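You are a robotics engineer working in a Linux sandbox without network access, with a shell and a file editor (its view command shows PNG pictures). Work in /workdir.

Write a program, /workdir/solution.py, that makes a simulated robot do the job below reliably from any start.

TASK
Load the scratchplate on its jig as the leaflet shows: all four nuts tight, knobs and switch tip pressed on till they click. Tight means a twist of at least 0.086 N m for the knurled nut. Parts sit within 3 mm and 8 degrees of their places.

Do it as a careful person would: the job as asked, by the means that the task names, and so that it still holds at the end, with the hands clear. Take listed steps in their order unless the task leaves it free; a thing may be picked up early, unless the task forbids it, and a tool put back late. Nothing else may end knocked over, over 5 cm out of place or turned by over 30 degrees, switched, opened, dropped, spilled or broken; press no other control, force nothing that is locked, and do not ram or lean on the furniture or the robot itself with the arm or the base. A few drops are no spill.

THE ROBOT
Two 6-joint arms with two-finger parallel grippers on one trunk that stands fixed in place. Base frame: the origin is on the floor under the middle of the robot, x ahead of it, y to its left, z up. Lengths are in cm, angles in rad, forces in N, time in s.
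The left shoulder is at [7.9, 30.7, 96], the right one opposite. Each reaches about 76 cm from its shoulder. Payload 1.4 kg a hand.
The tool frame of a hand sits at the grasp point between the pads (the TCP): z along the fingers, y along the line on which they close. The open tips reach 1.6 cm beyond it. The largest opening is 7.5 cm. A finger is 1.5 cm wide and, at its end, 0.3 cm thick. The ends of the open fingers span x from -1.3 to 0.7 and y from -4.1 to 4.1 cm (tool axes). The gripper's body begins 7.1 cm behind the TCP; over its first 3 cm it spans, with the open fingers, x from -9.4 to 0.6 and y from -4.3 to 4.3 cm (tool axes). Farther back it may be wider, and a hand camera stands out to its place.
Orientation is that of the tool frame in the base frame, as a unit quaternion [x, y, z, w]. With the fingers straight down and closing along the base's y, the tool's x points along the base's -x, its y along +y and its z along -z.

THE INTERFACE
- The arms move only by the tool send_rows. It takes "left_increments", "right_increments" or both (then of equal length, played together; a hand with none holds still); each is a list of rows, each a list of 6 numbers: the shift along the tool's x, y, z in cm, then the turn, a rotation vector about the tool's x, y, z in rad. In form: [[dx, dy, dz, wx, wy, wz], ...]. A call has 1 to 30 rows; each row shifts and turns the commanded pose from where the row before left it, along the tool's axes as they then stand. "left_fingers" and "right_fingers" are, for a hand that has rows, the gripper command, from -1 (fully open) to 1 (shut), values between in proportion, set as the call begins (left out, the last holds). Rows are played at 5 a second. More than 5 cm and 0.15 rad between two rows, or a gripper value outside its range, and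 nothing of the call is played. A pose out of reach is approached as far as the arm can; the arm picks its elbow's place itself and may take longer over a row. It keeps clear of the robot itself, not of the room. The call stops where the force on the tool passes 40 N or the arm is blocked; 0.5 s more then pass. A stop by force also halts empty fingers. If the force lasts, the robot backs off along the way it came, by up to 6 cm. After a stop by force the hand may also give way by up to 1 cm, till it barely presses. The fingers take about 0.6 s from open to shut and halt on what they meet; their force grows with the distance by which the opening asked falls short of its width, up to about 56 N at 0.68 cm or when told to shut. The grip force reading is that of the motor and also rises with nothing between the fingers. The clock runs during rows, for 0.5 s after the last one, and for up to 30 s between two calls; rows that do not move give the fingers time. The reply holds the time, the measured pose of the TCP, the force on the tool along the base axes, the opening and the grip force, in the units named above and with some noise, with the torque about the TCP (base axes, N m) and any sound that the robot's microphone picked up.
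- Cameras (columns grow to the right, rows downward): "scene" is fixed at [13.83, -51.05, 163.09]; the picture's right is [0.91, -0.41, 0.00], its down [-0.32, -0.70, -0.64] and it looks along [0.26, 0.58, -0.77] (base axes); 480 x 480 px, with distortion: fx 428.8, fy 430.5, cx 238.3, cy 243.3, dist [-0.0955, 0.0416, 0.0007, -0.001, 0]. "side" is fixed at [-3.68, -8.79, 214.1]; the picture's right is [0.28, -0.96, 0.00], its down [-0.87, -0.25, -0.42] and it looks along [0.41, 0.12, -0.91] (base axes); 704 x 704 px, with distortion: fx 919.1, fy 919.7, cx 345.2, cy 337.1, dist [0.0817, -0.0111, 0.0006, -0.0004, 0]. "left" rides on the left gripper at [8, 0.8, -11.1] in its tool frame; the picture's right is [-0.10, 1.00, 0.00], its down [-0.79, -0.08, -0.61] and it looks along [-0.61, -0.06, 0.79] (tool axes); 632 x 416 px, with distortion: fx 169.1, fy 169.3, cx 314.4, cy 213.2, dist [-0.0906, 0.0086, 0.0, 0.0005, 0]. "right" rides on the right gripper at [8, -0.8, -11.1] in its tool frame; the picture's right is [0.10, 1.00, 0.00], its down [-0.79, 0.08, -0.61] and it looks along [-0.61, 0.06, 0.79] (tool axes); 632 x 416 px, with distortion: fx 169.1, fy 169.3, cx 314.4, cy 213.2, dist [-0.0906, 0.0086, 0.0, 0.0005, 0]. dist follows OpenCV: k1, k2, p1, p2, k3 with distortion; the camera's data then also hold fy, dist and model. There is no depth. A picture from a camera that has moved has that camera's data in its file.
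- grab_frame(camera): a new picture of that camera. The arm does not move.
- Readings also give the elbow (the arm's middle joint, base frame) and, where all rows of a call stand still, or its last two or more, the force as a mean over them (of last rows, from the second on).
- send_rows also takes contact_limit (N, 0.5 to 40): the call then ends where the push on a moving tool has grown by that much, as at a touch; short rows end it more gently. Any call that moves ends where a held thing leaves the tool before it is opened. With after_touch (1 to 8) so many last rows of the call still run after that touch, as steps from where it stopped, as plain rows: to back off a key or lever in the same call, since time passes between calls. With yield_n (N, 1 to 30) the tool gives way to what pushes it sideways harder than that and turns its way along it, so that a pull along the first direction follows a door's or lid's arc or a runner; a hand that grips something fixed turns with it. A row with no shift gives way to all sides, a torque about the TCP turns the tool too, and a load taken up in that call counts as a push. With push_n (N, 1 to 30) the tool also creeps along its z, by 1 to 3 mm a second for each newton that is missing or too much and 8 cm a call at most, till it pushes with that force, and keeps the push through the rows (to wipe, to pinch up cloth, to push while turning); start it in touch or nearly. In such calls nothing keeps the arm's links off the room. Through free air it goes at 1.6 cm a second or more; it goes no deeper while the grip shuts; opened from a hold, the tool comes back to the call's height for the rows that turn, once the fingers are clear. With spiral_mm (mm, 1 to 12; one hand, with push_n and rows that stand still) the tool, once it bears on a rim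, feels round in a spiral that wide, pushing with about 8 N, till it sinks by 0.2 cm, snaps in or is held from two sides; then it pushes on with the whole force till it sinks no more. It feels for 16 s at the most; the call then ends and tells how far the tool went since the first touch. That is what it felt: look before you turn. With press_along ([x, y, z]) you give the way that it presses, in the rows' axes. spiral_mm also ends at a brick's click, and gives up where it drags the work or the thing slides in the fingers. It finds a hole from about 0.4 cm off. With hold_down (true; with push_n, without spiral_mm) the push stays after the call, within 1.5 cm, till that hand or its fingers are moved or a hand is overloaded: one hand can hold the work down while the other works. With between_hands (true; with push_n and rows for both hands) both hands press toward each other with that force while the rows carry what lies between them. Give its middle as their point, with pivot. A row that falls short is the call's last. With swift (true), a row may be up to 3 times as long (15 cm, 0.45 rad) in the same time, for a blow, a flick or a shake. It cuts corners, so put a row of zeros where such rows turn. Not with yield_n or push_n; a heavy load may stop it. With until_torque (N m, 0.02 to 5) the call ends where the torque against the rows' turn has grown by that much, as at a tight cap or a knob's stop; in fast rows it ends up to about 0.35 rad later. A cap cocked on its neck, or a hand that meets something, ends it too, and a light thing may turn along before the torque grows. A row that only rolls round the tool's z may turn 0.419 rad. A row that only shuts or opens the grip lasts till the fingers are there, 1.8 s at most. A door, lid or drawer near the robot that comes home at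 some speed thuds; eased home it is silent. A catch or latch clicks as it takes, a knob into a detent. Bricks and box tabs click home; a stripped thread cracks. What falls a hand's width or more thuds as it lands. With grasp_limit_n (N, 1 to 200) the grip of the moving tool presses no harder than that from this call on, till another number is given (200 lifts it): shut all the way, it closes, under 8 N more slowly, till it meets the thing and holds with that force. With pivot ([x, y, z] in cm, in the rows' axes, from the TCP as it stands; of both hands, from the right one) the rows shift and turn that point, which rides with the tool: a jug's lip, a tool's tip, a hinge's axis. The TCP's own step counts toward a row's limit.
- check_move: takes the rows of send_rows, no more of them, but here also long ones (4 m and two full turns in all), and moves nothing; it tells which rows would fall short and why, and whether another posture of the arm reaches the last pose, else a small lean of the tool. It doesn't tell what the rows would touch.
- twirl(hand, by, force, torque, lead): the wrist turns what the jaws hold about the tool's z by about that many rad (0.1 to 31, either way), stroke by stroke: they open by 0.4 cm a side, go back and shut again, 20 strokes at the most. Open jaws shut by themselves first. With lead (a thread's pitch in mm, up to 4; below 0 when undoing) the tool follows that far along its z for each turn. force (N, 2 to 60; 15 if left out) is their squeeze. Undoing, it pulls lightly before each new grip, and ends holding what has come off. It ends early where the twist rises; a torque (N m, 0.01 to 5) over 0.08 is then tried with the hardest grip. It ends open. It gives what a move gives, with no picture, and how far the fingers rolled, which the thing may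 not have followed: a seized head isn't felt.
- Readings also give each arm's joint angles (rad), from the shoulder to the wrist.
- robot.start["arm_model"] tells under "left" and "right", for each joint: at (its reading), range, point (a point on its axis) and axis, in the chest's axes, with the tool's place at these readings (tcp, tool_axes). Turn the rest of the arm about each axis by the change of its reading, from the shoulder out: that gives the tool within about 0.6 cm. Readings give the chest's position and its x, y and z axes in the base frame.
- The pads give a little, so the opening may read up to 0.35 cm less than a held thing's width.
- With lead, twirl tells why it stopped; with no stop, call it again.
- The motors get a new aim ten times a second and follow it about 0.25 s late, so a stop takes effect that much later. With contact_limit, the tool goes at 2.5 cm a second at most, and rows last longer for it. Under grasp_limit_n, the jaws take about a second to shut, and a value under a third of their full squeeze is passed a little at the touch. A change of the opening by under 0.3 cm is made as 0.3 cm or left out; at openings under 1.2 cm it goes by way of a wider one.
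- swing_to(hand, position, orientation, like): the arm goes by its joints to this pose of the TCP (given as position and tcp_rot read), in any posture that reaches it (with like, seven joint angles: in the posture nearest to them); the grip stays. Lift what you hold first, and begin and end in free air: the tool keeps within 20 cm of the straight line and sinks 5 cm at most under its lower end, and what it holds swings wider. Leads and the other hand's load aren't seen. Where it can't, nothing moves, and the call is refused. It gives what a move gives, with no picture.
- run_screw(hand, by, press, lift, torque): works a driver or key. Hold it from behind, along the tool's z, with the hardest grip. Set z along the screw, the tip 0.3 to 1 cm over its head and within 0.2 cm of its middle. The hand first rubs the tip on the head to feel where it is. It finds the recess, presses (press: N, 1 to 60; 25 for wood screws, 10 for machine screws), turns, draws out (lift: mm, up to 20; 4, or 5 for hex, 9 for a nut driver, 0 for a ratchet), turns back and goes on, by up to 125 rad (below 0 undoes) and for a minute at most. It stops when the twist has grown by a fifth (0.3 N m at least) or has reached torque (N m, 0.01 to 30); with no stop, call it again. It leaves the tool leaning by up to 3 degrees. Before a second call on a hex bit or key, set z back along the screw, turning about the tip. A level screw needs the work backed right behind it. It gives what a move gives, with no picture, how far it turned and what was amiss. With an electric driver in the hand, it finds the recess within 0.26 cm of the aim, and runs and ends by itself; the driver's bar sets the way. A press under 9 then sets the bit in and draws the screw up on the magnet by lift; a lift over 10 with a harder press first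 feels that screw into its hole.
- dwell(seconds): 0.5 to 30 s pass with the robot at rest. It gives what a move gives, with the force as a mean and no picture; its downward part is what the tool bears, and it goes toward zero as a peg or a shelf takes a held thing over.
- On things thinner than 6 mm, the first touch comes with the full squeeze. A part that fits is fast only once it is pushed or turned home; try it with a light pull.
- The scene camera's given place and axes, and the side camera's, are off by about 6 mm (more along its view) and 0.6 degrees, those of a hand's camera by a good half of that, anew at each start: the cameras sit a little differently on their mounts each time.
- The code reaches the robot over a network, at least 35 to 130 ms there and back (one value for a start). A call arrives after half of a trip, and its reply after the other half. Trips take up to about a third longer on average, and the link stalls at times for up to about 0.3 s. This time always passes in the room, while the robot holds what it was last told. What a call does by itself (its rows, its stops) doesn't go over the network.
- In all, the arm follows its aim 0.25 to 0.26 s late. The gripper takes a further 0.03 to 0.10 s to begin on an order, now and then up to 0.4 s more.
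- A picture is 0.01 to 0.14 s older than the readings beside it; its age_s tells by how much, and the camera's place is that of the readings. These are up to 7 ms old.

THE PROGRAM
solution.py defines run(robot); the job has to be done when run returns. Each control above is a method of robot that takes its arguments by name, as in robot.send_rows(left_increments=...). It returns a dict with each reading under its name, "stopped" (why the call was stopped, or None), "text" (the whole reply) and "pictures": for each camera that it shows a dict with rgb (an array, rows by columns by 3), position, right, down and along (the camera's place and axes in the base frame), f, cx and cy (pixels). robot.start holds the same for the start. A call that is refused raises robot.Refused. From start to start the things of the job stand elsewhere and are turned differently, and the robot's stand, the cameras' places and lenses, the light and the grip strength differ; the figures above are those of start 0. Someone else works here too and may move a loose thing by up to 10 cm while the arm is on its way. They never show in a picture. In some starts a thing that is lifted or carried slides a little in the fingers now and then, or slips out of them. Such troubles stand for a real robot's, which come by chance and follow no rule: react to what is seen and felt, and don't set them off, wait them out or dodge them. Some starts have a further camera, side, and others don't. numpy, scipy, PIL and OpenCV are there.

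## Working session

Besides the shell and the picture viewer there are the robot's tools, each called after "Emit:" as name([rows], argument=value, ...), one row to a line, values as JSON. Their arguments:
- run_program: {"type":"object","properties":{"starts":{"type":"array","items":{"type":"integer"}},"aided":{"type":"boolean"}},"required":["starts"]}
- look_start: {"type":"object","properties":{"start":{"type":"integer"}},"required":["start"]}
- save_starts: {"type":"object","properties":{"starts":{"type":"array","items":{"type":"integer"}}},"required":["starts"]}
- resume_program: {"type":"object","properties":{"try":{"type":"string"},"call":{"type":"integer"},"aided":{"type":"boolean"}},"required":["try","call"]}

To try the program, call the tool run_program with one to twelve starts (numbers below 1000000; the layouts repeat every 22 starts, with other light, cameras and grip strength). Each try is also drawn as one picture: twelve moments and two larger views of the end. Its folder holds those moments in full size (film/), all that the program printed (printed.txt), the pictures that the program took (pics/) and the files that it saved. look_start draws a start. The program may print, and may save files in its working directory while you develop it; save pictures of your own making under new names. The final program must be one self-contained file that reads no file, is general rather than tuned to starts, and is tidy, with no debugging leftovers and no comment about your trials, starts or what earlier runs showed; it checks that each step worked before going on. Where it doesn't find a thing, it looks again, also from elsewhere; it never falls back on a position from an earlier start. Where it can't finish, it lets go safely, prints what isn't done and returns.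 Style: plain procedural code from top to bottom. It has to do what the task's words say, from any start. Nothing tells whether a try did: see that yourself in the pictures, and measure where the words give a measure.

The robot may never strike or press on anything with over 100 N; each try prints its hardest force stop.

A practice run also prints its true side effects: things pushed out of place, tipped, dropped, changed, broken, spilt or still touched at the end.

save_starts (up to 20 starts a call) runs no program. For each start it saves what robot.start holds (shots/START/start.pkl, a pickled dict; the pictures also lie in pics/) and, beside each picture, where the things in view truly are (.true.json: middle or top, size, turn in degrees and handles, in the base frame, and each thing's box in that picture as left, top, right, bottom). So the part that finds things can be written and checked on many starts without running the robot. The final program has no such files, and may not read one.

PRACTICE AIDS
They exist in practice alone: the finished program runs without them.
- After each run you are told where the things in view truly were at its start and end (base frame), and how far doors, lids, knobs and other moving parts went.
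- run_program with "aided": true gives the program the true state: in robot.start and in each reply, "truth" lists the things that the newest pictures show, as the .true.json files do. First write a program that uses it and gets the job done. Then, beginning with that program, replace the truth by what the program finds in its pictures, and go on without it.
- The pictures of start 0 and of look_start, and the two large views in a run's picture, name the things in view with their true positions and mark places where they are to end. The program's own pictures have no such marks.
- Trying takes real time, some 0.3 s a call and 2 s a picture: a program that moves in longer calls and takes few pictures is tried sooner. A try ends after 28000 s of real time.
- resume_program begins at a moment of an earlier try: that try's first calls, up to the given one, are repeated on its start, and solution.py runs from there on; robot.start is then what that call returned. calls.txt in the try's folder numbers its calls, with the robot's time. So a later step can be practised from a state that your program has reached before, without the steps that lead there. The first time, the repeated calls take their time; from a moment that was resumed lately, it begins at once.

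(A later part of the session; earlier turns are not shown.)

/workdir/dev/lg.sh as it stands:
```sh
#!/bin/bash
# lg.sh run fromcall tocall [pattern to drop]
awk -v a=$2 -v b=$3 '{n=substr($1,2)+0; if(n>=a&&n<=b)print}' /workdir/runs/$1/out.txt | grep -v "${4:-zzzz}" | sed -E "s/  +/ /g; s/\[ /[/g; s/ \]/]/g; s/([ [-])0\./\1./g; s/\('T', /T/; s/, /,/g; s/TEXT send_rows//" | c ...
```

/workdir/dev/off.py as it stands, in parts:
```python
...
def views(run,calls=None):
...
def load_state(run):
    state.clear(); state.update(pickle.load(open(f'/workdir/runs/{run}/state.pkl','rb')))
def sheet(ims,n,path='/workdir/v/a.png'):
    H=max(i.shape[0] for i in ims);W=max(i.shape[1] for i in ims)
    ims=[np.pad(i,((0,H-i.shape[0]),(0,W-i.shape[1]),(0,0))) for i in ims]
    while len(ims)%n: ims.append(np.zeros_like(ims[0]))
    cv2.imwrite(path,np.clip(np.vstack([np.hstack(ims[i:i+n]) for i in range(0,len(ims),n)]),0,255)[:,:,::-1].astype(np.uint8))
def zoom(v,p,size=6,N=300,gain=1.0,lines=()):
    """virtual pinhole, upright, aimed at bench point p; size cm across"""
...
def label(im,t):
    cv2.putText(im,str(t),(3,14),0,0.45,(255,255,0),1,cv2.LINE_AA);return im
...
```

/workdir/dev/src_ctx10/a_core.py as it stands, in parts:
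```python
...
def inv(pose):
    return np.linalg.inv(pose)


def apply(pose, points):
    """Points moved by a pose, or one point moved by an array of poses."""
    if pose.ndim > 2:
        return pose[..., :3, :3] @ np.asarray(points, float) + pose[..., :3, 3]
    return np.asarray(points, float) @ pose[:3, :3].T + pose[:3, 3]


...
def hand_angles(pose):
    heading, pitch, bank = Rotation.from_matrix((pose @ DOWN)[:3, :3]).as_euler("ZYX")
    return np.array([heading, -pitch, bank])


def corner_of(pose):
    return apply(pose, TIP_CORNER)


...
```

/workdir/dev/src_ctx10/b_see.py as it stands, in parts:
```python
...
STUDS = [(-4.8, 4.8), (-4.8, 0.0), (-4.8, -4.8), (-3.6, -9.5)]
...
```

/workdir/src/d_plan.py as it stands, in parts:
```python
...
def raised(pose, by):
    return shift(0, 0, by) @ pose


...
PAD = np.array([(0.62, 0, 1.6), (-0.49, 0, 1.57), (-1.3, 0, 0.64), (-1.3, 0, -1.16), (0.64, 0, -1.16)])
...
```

View /workdir/v/a.png

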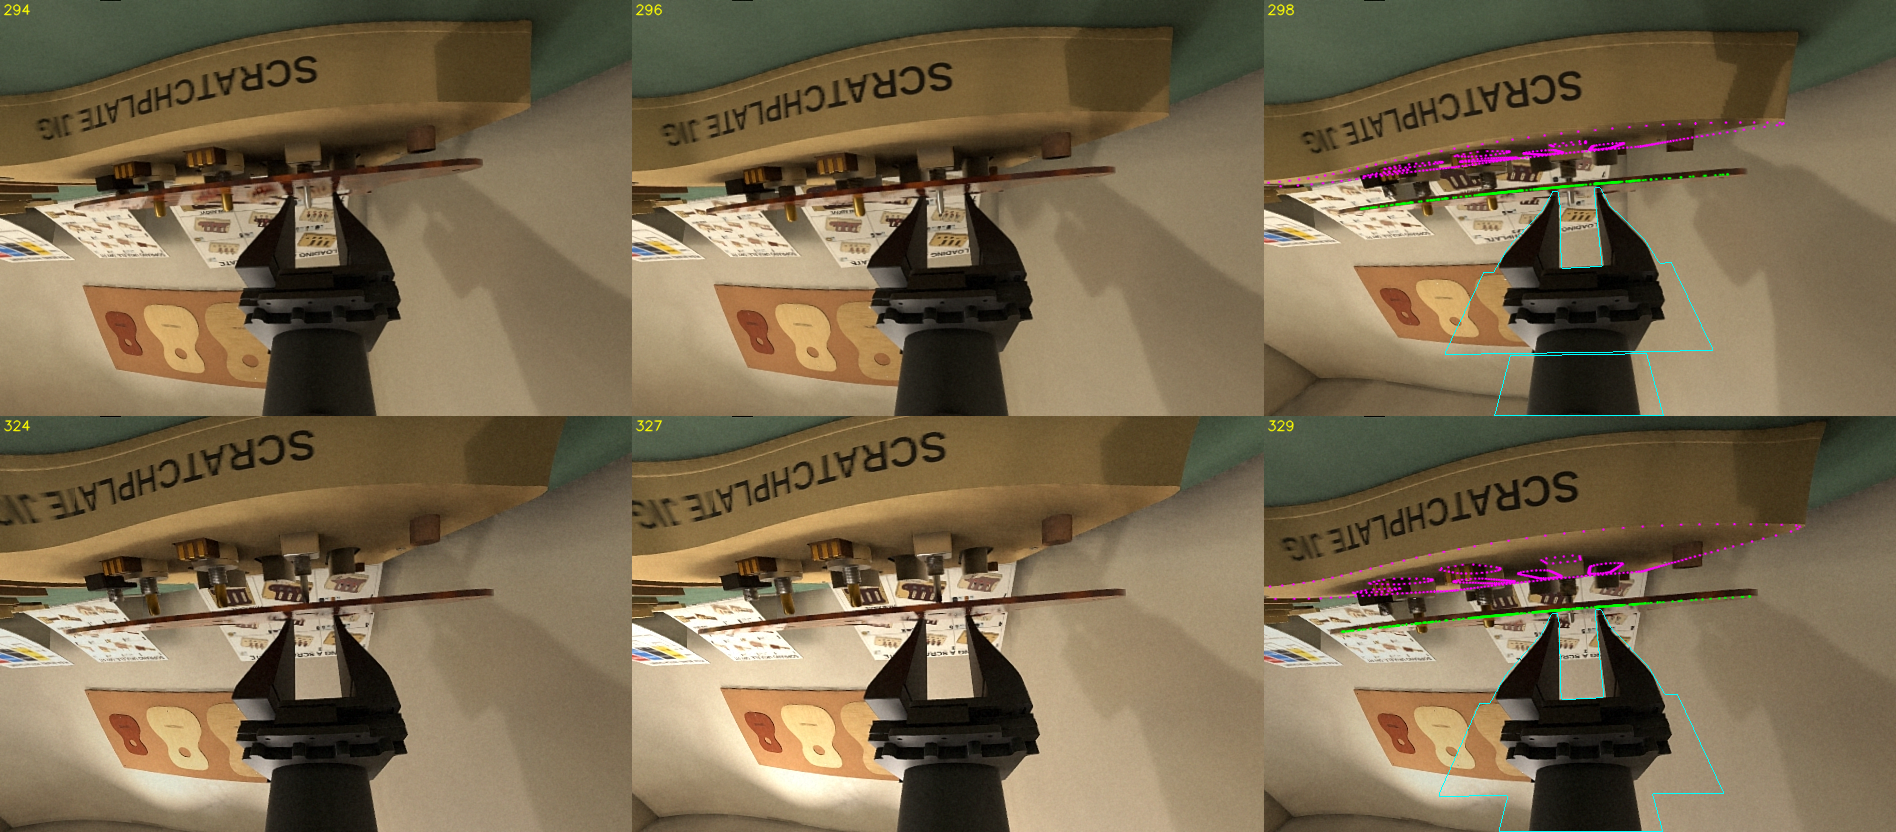

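```bash
cd /workdir && for r in runs/030_* runs/024_start{70,71,76,79,84,86,87}; do echo "$r: $(grep 'pick plate' $r/out.txt | sed 's/.*plate//' | tr -s ' ' | tr '\n' ';') looks $(grep -c '  plate 0' $r/out.txt) knead $(grep -c knead $r/out.txt) fits $(grep '  plate 0' $r/out.txt | awk '{print $4}' | sort -n | sed -n '1p;$p' | tr '\n' ' ')"; done; a=$(grep "CK pot" runs/030_start97/out.txt | sed 's/\[//;s/ .*//'); W=190 dev/lg.sh 030_start97 $a 450 "align\|  peck\|back" | head -40
```

```text
runs/030_start100:  left [-0.064 0.95 -0. ]; looks 6 knead 0 fits 0.573 0.712 
runs/030_start102:  left [-0.029 0.85 -0. ]; looks 8 knead 0 fits 0.515 0.634 
runs/030_start103:  left [-0.001 0.9 -0. ]; looks 5 knead 0 fits 0.557 0.609 
runs/030_start49:  left [-0.002 0.9 -0. ]; looks 5 knead 0 fits 0.577 0.607 
runs/030_start67:  right [-0.003 0.7 -0. ]; left [-0.3 0.95 -0. ]; looks 11 knead 1 fits 0.555 0.953 
runs/030_start72:  left [ 0.001 0.95 -0. ]; looks 19 knead 0 fits 0.328 0.943 
runs/030_start74:  left [-0.125 0.6 -0. ]; looks 5 knead 0 fits 0.539 0.642 
runs/030_start76:  left [-0. 0.7 -0. ]; looks 5 knead 0 fits 0.491 0.581 
runs/030_start90:  right [0.056 0.8 0. ]; left [-0.3 0.85 0. ]; right [-0.281 0.85 0. ]; right [-0.27 0.85 -0. ]; left [-0.283 0.95 0. ]; left [-0.227 0.95 -0. ]; left [-0.227 0.95 0. ]; left [-0.177 0.85 -0. ]; looks 7 knead 0 fits 0.255 0.533 
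runs/030_start95:  left [ 0.001 0.9 -0. ]; left [-0.002 0.9 0. ]; left [ 0.013 0.95 -0. ]; left [0.028 0.95 0. ]; left [0.027 0.95 0. ]; left [0.038 0.9 0. ]; left [0.016 0.9 0. ]; left [ 0.048 0.95 -0. ]; left [0.009 0.95 0. ]; looks 48 knead 1 fits 0.533 0.982 
runs/030_start97:  looks 0 knead 0 fits 
runs/030_start99:  right [ 0.012 0.9 -0. ]; left [-0.3 0.95 -0. ]; looks 26 knead 5 fits 0.617 0.982 
runs/024_start70:  left [-0.001 0.95 -0. ]; left [0. 0.95 0. ]; left [-0.059 0.95 0. ]; left [-0.076 0.95 0. ]; left [-0.087 0.95 0. ]; left [-0.097 0.95 0. ]; left [-0.119 0.9 0. ]; looks 35 knead 0 fits 0.456 0.906 
runs/024_start71:  left [ 0.001 0.9 -0. ]; looks 7 knead 0 fits 0.626 0.677 
runs/024_start76:  left [ 0. 0.7 -0. ]; looks 28 knead 0 fits 0.499 0.626 
runs/024_start79:  right [ 0.037 0.8 -0. ]; left [-0.3 0.95 -0. ]; looks 6 knead 0 fits 0.643 0.718 
runs/024_start84:  left [ 0.136 0.6 -0. ]; looks 5 knead 0 fits 0.625 0.659 
runs/024_start86:  left [-0.006 0.85 -0. ]; looks 5 knead 0 fits 0.675 0.725 
runs/024_start87:  left [-0.001 0.85 -0. ]; looks 5 knead 0 fits 0.62 0.661 
[211 391s] seated T[-5.2,.0],-92.0,0,[2.1,5.8])
[211 391s] CK pot [.055 -.071 .048 . -.004 -.]
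[211 391s] plan pot left False -2.0
[212 395s] pick pot left [-.213 .7 .]
[213 395s] fit .34 .455 [-.241 -.003 -. -. -. -.011] (156,169)
[215 400s] lag [-.197 .105 -.178 .003 .012 -.002] width .76 .86 42.7 T[1.6,-15.7],79.0,1,[.0,3.7])
[216 400s] held .432 [.261 .014 .013 .005 .009 .] (126,150)
[217 400s]  stopped in row 5 (left hand): the held thing left the tool; the commanded pose is now the measured one
[217 402s] DROPPED pot [.075 -14.927 3.664] T[-2.3,-15.6],122.0,91,[-.5,3.5])
[223 407s] blot [-.294 -14.903 .858] .384 -.361
[223 407s] blot [-2.931 -9.501 4.44] .398 1.0
[223 407s] blot [-2.122 -15.295 1.119] .474 .0
[223 407s] blot [17.3 -5.612 1.84] .561 1.0
[223 407s] blot [16.308 -2.524 .608] .66 -.518
[223 407s] close [16.314 -2.521 .601] .649 -.517 0 T[-5.2,.0],-92.0,0,[2.1,5.8])
[223 407s] close [18.739 -7.285 .858] .673 -.361 0 T[-2.2,-15.6],122.0,90,[-.5,3.4])
[229 436s] close [-2.223 -15.414 1.119] .574 .0 2 T[-2.2,-15.6],122.0,90,[-.5,3.4])
[250 461s] blot [-.144 -15.468 .858] .509 -.361
[250 461s] blot [-2.858 -9.381 4.44] .428 1.0
[250 461s] blot [17.286 -3.703 1.84] .675 1.0
[250 461s] blot [16.808 -8.454 1.119] .625 -.0
[250 461s] blot [17.245 -3.216 1.84] .873 1.0
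[250 461s] close [17.01 -2.153 .858] .706 -.361 0 T[-5.2,.0],-92.0,0,[2.1,5.8])
[250 461s] close [17.322 -3.6 1.84] .656 1.0 0 T[-5.2,.0],-92.0,0,[2.1,5.8])
[250 461s] close [17.962 -9.992 .858] .808 -.361 0 T[-2.2,-15.6],122.0,90,[-.5,3.4])
[250 461s] plan pot None False -inf
[256 496s] blot [17.026 -2.442 .858] .782 -.361
[256 496s] blot [17.321 -3.929 1.84] .675 1.0
[256 496s] blot [17.03 -2.207 .858] .791 -.361
[256 496s] blot [17.321 -5.553 1.84] .649 1.0
[256 496s] blot [16.391 -1.308 .858] .692 -.361
[256 496s] close [17.495 -2.22 .677] .791 -.295 0 T[-5.2,.0],-92.0,0,[2.1,5.8])
[256 496s] close [17.716 -2.671 .858] .812 -.361 0 T[-5.2,.0],-92.0,0,[2.1,5.8])
[277 535s] blot [17.12 -4.505 .858] .789 -.361
[277 535s] blot [17.106 -2.124 1.84] .802 1.0
[277 535s] blot [16.528 -6.069 .858] .717 -.361
[277 535s] blot [17.111 -2.474 1.84] .752 1.0
[277 535s] blot [17.465 -10.37 .858] .74 -.361
[277 535s] close [18.055 -2.643 .858] .816 -.361 0 T[-5.2,.0],-92.0,0,[2.1,5.8])
[277 535s] close [17.362 -3.745 1.84] .82 1.0 0 T[-5.2,.0],-92.0,0,[2.1,5.8])
```

```bash
cd /workdir && a=$(grep "CK nut" runs/030_start103/out.txt | tail -1| sed 's/\[//;s/ .*//'); W=200 dev/lg.sh 030_start103 $a 900 "align\|  peck\|back" | head -50
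```

```text
[517 1144s] nut at 3.95 .548 (93,94) T[-3.7,-9.5],-97.0,0,[3.8,4.3])
[517 1144s] CK nut [. . . . . .]
[523 1155s] tip [0,2] .087 [-10.477 -11.676 .42] [-.386 .922 .] [(0.1559361070394516,np.float64(1.0)),(0.008758223615586758,np.float64(-1.0))]
[523 1155s] plan tip left False -3.35
[524 1162s] pick tip left [-1.174 .85 .]
[525 1162s] tip .125 [. -.03 -.097 .018 -. -.]
[527 1166s] lag [-.02 .067 -.054 -.008 .005 .004] width .78 .84 44.9 None
[531 1173s] slid? .719293 .719293 .0 .719 .719 [-. . .] [-18.649 -5.333 1.016] None
[542 1196s] tip [0,2] .055 [-17.864 -4.915 .42] [.868 .497 .] [(-.02191033586859703,np.float64(1.0)),(0.10949061810970306,np.float64(-1.0))]
[542 1196s] plan tip left False -1.481
[543 1200s] pick tip left [.52 -.4 .]
[544 1200s] tip .124 [. -.011 -.093 .026 -. -.]
[545 1203s] lag [.076 .011 -.926 .001 -.009 -.] width .0 .84 .1 None
[554 1221s] tip [0,2] .068 [-17.856 -4.916 .42] [.87 .493 .] [(0.006328182760626078,np.float64(1.0)),(0.1360827386379242,np.float64(-1.0))]
[554 1221s] plan tip left False -1.489
[555 1228s] pick tip left [.515 -.4 -.]
[556 1228s] tip .076 [. .02 .014 .031 . -.]
[557 1230s] lag [.044 .014 -.893 -.002 -.008 .003] width .0 .84 .1 None
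[571 1249s] tip [0,2] .056 [-17.842 -4.969 .42] [.874 .487 .] [(-.008722396567463875,np.float64(1.0)),(0.12808674573898315,np.float64(-1.0))]
[571 1249s] plan tip left False -1.517
[572 1254s] pick tip left [.508 -.4 .]
[573 1254s] tip .064 [. .027 -.003 .038 -. -.]
[574 1256s] lag [-.086 -.054 -.933 -.002 -.01 .007] width .0 .84 .0 None
[583 1274s] tip [0,2] .047 [-17.844 -4.936 .42] [.871 .491 .] [(0.029406379908323288,np.float64(1.0)),(0.17540599405765533,np.float64(-1.0))]
[583 1274s] plan tip left False -1.489
[584 1281s] pick tip left [.514 -.4 .]
[585 1281s] tip .068 [. -.003 -.037 .012 . -.]
[586 1284s] lag [.036 .005 -.945 -.009 -.01 .001] width .0 .84 .1 None
[600 1303s] tip [0,2] .067 [-17.839 -4.935 .42] [.869 .494 .] [(-.02028745599091053,np.float64(1.0)),(0.14686718583106995,np.float64(-1.0))]
[600 1303s] plan tip left False -1.489
[601 1307s] pick tip left [.517 -.4 -.]
[602 1307s] tip .102 [. -.009 -.058 .008 . -.]
[603 1310s] lag [.028 .034 -.856 -.007 -.009 -.] width .0 .84 .0 None
[612 1328s] tip [0,2] .056 [-17.833 -4.934 .42] [.859 .512 .] [(-.012181326746940613,np.float64(1.0)),(0.0980568453669548,np.float64(-1.0))]
[612 1328s] plan tip left False -1.437
[613 1335s] pick tip left [.537 -.4 .]
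[614 1335s] tip .073 [. .021 -.003 .018 -. -.]
[615 1338s] lag [.072 .105 -.941 -.004 -.011 -.001] width .0 .84 .0 None
[629 1357s] tip [0,2] .06 [-17.855 -4.977 .42] [.873 .488 .] [(-.03384476900100708,np.float64(1.0)),(0.1547379195690155,np.float64(-1.0))]
[629 1357s] plan tip left False -1.5
[630 1361s] pick tip left [.51 -.4 -.]
[631 1361s] tip .072 [. .007 .011 -.006 . .]
[632 1364s] lag [.124 .161 -.867 -.005 -.007 -.01] width .0 .84 .1 None
[641 1380s] tip [0,2] .068 [-17.833 -4.931 .42] [.871 .491 .] [(-.00016285253514070064,np.float64(1.0)),(0.17447441816329956,np.float64(-1.0))]
[641 1380s] plan tip left False -1.506
[642 1384s] pick tip left [.513 -.4 .]
[643 1384s] tip .087 [. -.026 -.035 .004 . -.]
[644 1387s] lag [.099 .128 -.976 -.002 -.016 -.003] width .0 .84 .0 None
[658 1406s] tip [0,2] .078 [-17.848 -4.975 .42] [.874 .486 .] [(-.01460423693060875,np.float64(1.0)),(0.14338968694210052,np.float64(-1.0))]
[658 1406s] plan tip left False -1.519
```

```bash
cd /workdir && cat > dev/w28.py <<'EOF'
exec(open('dev/off.py').read())
run='030_start103';load_state(run)
V=views(run,(544,));v=V[0]
print([(p['kind'],p['pose'][:3,3].round(1).tolist()) for p in v['parts'] if not p['placed']])
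W=[w for w in views(run) if 531<=w['call']<=544]
print([w['call'] for w in W])
sheet([label(w['rgb'].copy(),w['call']) for w in W[-3:]]+[zoom(w,(-17.85,-4.9,0.4),12,416,1.3) for w in W[-3:]],3)
EOF
python3 dev/w28.py; grep -n "^54[3-6]\|^55[5-8]" runs/030_start103/calls.txt | cut -c1-250
```

```text
[('knob', [-12.0, -15.6, -0.0]), ('knob', [-13.7, -42.4, -0.0]), ('strip', [-20.6, -27.1, 0.0]), ('tip', [-18.5, -5.3, 0.4])]
[531, 539, 542, 544]
543:543 1200.0 s send_rows
544:544 1200.0 s grab_frame
545:545 1202.7 s send_rows
546:546 1203.8 s send_rows
555:555 1227.9 s send_rows
556:556 1227.9 s grab_frame
557:557 1230.5 s send_rows
558:558 1231.7 s send_rows
```

View /workdir/v/a.png

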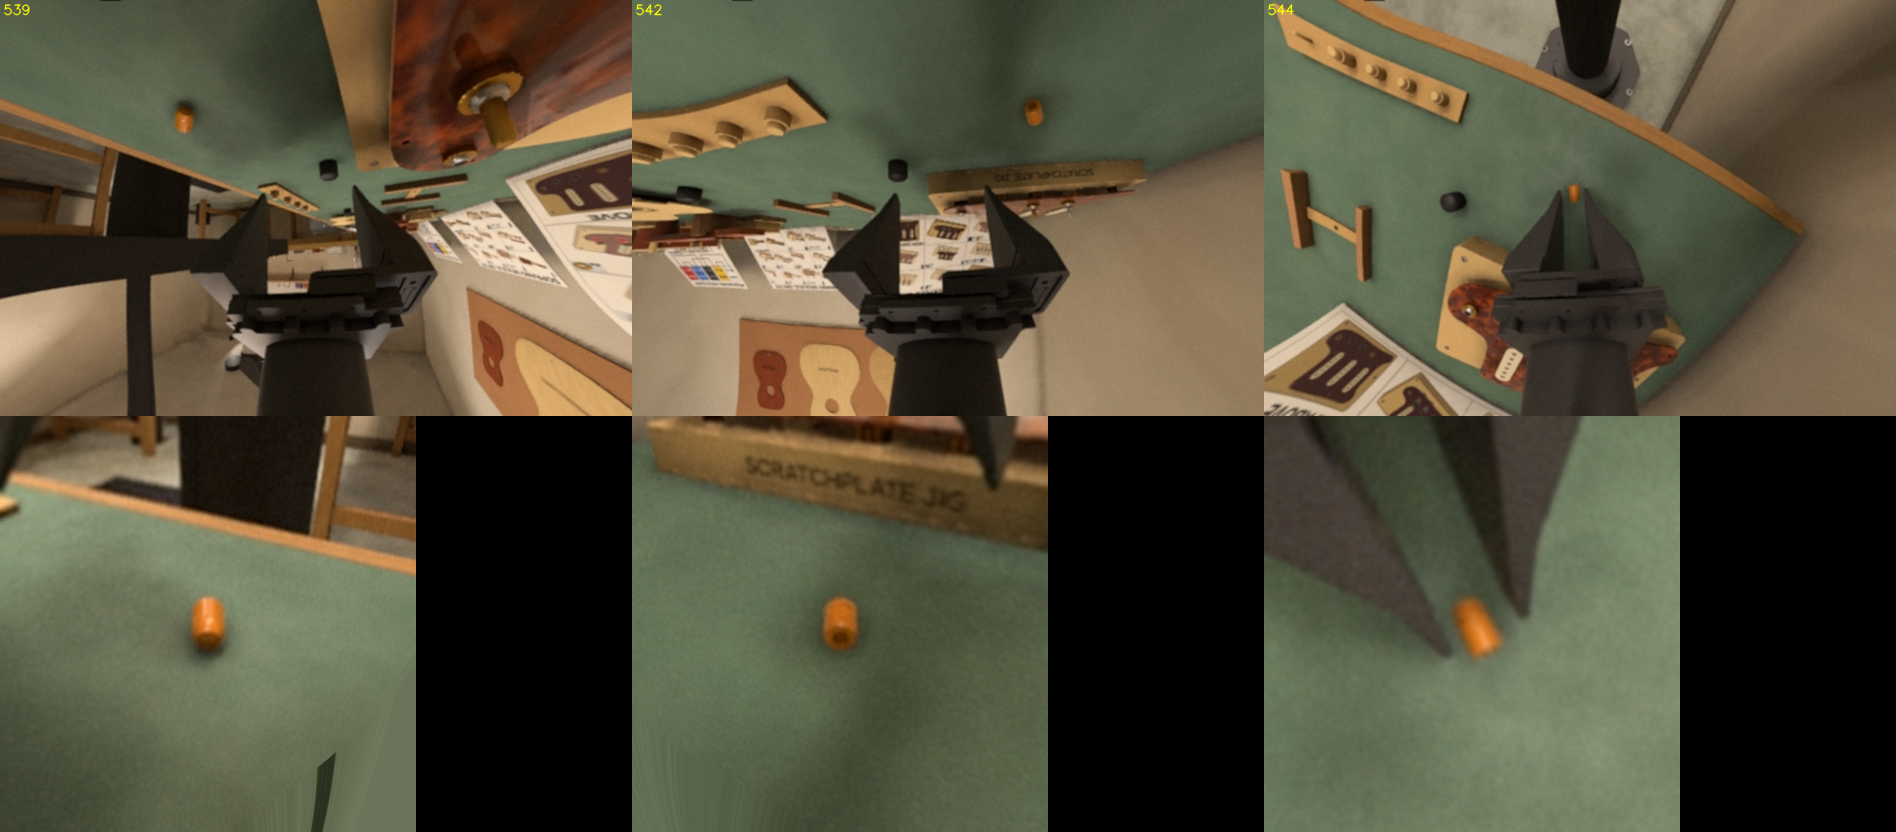

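```bash
cd /workdir && cat > dev/w29.py <<'EOF'
exec(open('dev/off.py').read())
run='030_start103';load_state(run)
for v in views(run,(544,556,573)):
    tool=v['tool'];c=corner_of(tool);print(c,hand_angles(tool))
    T=raised(tool,-(0.84+0.9-0.0)+0.0);T=raised(tool,0.06+0.9+(corner_of(tool)[2]-apply(tool,PAD)[:,2].min())-c[2])
    print(' blocked corner',corner_of(T))
    for s,z in zip(STUDS,(5.96,5.8,5.8,4.45)): print('   ',apply(inv(T),[*s,z]),apply(inv(T),[*s,4.25]))
    print('   plate edge',[apply(inv(T),[-7.5,y,3.85]).round(1) for y in (-5,0,5)])
EOF
python3 dev/w29.py
```

```text
[-18.399  -5.343   1.842] [ 0.525 -0.396 -0.01 ]
 blocked corner [-18.399  -5.343   1.353]
    [-13.166   1.844  -9.176] [-13.826   1.86   -7.599]
    [-11.007  -2.297  -8.057] [-11.606  -2.283  -6.627]
    [-8.787 -6.44  -7.084] [-9.385 -6.426 -5.655]
    [ -8.091 -11.09   -5.282] [ -8.168 -11.088  -5.098]
   plate edge [array([-7.3, -5.2, -4.4]), array([-9.6, -0.9, -5.4]), array([-11.9,   3.4,  -6.4])]
[-18.643  -5.346   1.785] [ 0.515 -0.402  0.001]
 blocked corner [-18.643  -5.346   1.359]
    [-13.282   2.021  -9.307] [-13.952   2.02   -7.733]
    [-11.169  -2.158  -8.237] [-11.776  -2.159  -6.811]
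    [-8.994 -6.336 -7.314] [-9.601 -6.337 -5.888]
    [ -8.354 -11.019  -5.578] [ -8.432 -11.019  -5.394]
   plate edge [array([-7.5, -5.2, -4.6]), array([-9.8, -0.8, -5.5]), array([-12. ,   3.5,  -6.5])]
[-18.559  -5.35    1.729] [ 0.51  -0.398  0.006]
 blocked corner [-18.559  -5.35    1.354]
    [-13.256   2.202  -9.202] [-13.919   2.192  -7.626]
    [-11.157  -1.993  -8.172] [-11.757  -2.002  -6.743]
    [-8.995 -6.187 -7.29 ] [-9.595 -6.196 -5.861]
    [ -8.367 -10.885  -5.59 ] [ -8.444 -10.886  -5.406]
   plate edge [array([-7.5, -5.1, -4.5]), array([-9.7, -0.7, -5.5]), array([-12. ,   3.7,  -6.4])]
```

```bash
cd /workdir && ls runs/030_start103/film; python3 -c "
import cv2,glob
for f in sorted(glob.glob('/workdir/runs/030_start103/film/*'))[-6:]: print(f,cv2.imread(f).shape)"
```

```text
00_0s.png
01_46s.png
02_103s.png
03_181s.png
04_257s.png
05_405s.png
06_555s.png
07_803s.png
08_941s.png
09_1162s.png
10_1365s.png
11_1634s.png
/workdir/runs/030_start103/film/06_555s.png (400, 640, 3)
/workdir/runs/030_start103/film/07_803s.png (400, 640, 3)
/workdir/runs/030_start103/film/08_941s.png (400, 640, 3)
/workdir/runs/030_start103/film/09_1162s.png (400, 640, 3)
/workdir/runs/030_start103/film/10_1365s.png (400, 640, 3)
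/workdir/runs/030_start103/film/11_1634s.png (400, 640, 3)
```

View /workdir/runs/030_start103/film.png

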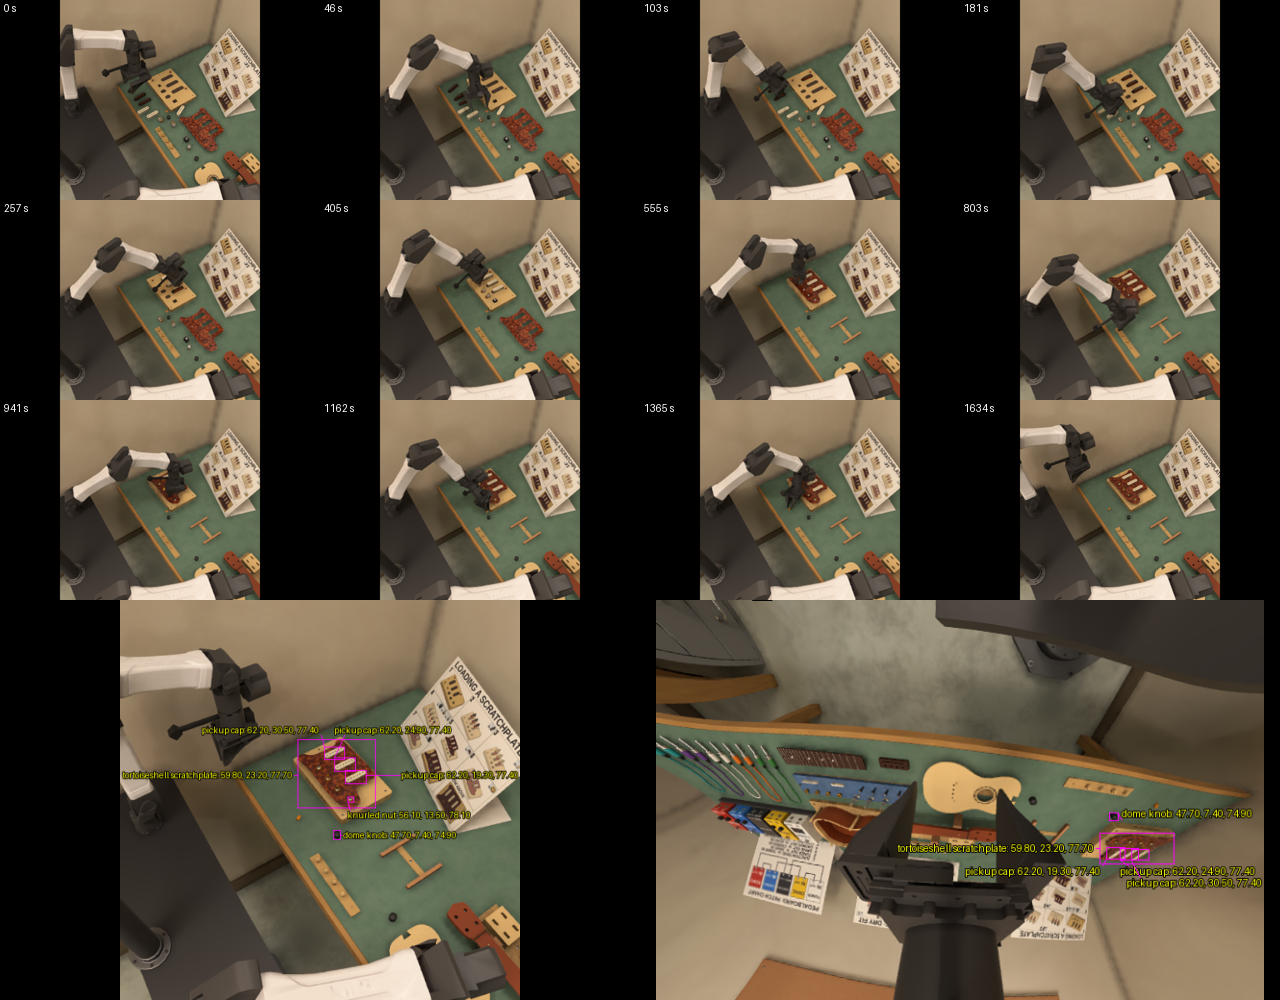

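```bash
cd /workdir && cat > dev/w30.py <<'EOF'
exec(open('dev/off.py').read())
for run,a,b in (('030_start72',356,520),('030_start99',375,560)):
    last=None
    for v in views(run):
        if a<=v['call']<=b:
            s=[(t['name'][:4],np.round(t['centre'],1).tolist()[:2],t['yaw'],t['tilt'],np.round(np.array(t['foot_top_z'])-74,2).tolist()) for t in v['truth'] if any(k in t['name'] for k in('potent','toggle','plate')) and t['centre'][1]>20]
            if s!=last: print(v['call'],s)
            last=s
EOF
python3 dev/w30.py; W=170 dev/lg.sh 030_start99 382 530 "align\|  peck\|back" | head -30
```

```text
356 [('togg', [59.8, 27.8], 90.0, 6, [1.0, 6.2]), ('pote', [59.3, 23.1], -90.0, 8, [2.1, 6.2]), ('tort', [64.0, 23.7], -90.0, 19, [3.9, 10.1])]
358 [('togg', [59.7, 27.9], 90.0, 6, [1.0, 6.2]), ('pote', [59.3, 23.1], -90.0, 8, [2.1, 6.3]), ('tort', [63.3, 23.8], -90.0, 38, [2.7, 14.1])]
363 [('togg', [59.9, 27.8], 90.0, 0, [1.0, 6.0]), ('pote', [59.6, 23.0], -89.0, 0, [2.1, 5.8]), ('tort', [64.8, 23.2], -90.0, 0, [3.6, 3.8])]
378 [('togg', [59.9, 27.8], 90.0, 0, [1.0, 6.0]), ('pote', [59.6, 23.0], -89.0, 0, [2.1, 5.8]), ('tort', [64.7, 23.2], -90.0, 0, [3.6, 3.8])]
384 [('togg', [59.9, 27.8], 86.0, 0, [1.0, 6.0]), ('pote', [59.6, 23.0], -89.0, 0, [2.1, 5.8]), ('tort', [64.7, 23.2], -90.0, 0, [3.6, 3.8])]
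425 [('togg', [59.9, 27.8], 88.0, 0, [1.0, 6.0]), ('pote', [59.5, 23.0], -89.0, 0, [2.1, 5.8]), ('tort', [64.7, 23.3], -89.0, 0, [3.6, 3.8])]
447 [('togg', [59.9, 27.8], 87.0, 0, [1.0, 6.0]), ('pote', [59.5, 23.0], -89.0, 1, [2.1, 5.8]), ('tort', [64.7, 23.3], -90.0, 0, [3.6, 3.9])]
453 [('togg', [59.9, 27.8], 87.0, 0, [1.0, 6.0]), ('pote', [59.6, 23.0], -92.0, 0, [2.1, 5.8]), ('tort', [64.7, 23.3], -90.0, 0, [3.6, 3.8])]
496 [('togg', [59.9, 27.8], 89.0, 2, [1.2, 6.3]), ('pote', [59.9, 22.7], -9.0, 3, [2.5, 6.4]), ('tort', [64.8, 23.3], -89.0, 2, [3.5, 4.8])]
518 [('togg', [60.0, 27.8], 88.0, 2, [1.4, 6.5]), ('pote', [59.6, 23.0], -101.0, 2, [2.5, 6.3]), ('tort', [64.7, 23.2], -90.0, 2, [3.6, 4.4])]
375 [('togg', [59.9, 27.7], 89.0, 0, [1.0, 6.0]), ('pote', [59.6, 23.0], -90.0, 0, [2.1, 5.8]), ('tort', [65.0, 23.3], -89.0, 1, [4.2, 4.8])]
382 [('togg', [59.9, 27.7], 89.0, 0, [1.0, 6.0]), ('pote', [59.6, 23.0], -90.0, 0, [2.1, 5.8]), ('tort', [64.8, 23.2], -90.0, 0, [3.6, 3.8])]
394 [('togg', [60.0, 27.7], 90.0, 0, [1.0, 6.0]), ('pote', [59.6, 23.0], -90.0, 0, [2.1, 5.8]), ('tort', [64.8, 23.2], -90.0, 0, [3.6, 3.8])]
400 [('togg', [60.0, 27.7], 89.0, 0, [1.0, 6.0]), ('pote', [59.6, 23.0], -90.0, 0, [2.1, 5.8]), ('tort', [64.8, 23.2], -90.0, 0, [3.6, 3.8])]
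448 [('togg', [59.9, 27.8], 87.0, 0, [1.0, 6.0]), ('pote', [59.6, 23.0], -92.0, 0, [2.1, 5.8]), ('tort', [64.8, 23.3], -90.0, 0, [3.6, 3.8])]
465 [('togg', [59.9, 27.8], 87.0, 0, [1.0, 6.0]), ('pote', [59.5, 23.0], -89.0, 0, [2.1, 5.8]), ('tort', [64.8, 23.3], -90.0, 0, [3.6, 3.8])]
471 [('togg', [59.9, 27.8], 87.0, 0, [1.0, 6.0]), ('pote', [59.6, 23.0], -93.0, 0, [2.1, 5.8]), ('tort', [64.8, 23.3], -90.0, 0, [3.6, 3.8])]
526 [('togg', [60.0, 27.8], 87.0, 2, [1.4, 6.5]), ('pote', [59.6, 23.2], -132.0, 2, [2.5, 6.4]), ('tort', [64.8, 23.2], -91.0, 2, [3.5, 4.5])]
550 [('togg', [60.0, 27.8], 88.0, 2, [1.5, 6.5]), ('pote', [59.6, 23.2], -133.0, 2, [2.5, 6.4]), ('tort', [64.8, 23.2], -90.0, 2, [3.6, 4.5])]
[382 740s] laid .59 [-.163 -.014 .167 -.001 -.011 .003] [.109 .112 .115 .132 .19 .194 .198] T[.0,.2],-90.0,0,[3.6,3.8])
[382 740s] CK plate [.092 -.091 .109 -.002 -. .004]
[382 740s] plan nut left True -.28
[383 749s] pick nut left [. .5 -.]
[384 749s] fit .422 .83 [-.201 .067 -. . . -.] (45,58)
[386 753s] lag [-.003 .069 -.057 -. .002 .002] width 1.49 1.52 29.3 T[-20.7,-19.4],-90.0,1,[1.3,1.8])
[387 753s] held .556 [.014 .006 .068 -.002 .002 .001] (38,61)
[389 758s] slid? .53678155 .53678155 .0 1.01 1.026 [.12 . .09] [-5.074 4.71 7.18] T[-5.1,4.8],-41.0,1,[7.1,7.6])
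[394 767s] down [-.014 .147 .213 .001 -.003 -.003] (65,72) T[-4.9,4.9],-41.0,1,[4.5,4.9])
[398 776s] arc [. .5 .] .866 -1.034
[400 781s] nut at 4.4 .478 (66,72) T[-4.8,4.7],-143.0,0,[4.3,4.7])
[440 894s] tighten 1.6 False 1.45 .13 [-.094 -.076 .006]
[442 898s]  stopped in row 14 (left hand): the torque grew by the amount asked; the commanded pose is now the measured one
[442 904s] tighten .798 True 1.42 -.07 [. . .]
[444 906s]  stopped in row 8 (left hand): the torque grew by the amount asked; the commanded pose is now the measured one
[444 909s] tighten .171 True 1.42 .01 [-. . .]
[448 913s] nut at 3.85 .49 (70,76) T[-4.9,4.8],-104.0,0,[3.8,4.3])
[448 913s] CK nut [. . . . . .]
[448 913s] plan nut left True -.28
[449 922s] pick nut left [. .5 -.]
[450 922s] fit .379 .551 [-.262 -.293 . . -. -.] (63,79)
[452 926s] lag [-.056 -.172 -.036 .006 .003 -.001] width 1.49 1.52 28.7 T[-20.7,-23.3],-90.0,0,[1.3,1.7])
[453 926s] held .5 [-.036 .002 .069 .004 . -.002] (60,91)
[455 932s] slid? .8232745 .83705497 .04 1.294 1.294 [. . -.] [-4.776 -.121 7.023] T[-5.2,-.1],-46.0,0,[6.9,7.3])
[465 947s] down [-.079 .025 .045 -.005 . -.005] (92,99) T[-4.9,.0],-46.0,0,[4.3,4.8])
[469 956s] arc [. .45 .] .577 -.923
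[471 961s] nut at 4.4 .521 (91,98) T[-4.9,-.1],-148.0,0,[4.3,4.7])
[519 1084s] tighten 1.5 False 1.42 .05 [-.273 .203 -.259]
[521 1092s] tighten 1.5 False 1.19 .12 [-.493 .393 -.259]
[526 1100s] nut at 4.35 .322 (86,98) T[-4.9,.0],-67.0,2,[4.3,4.8])
```

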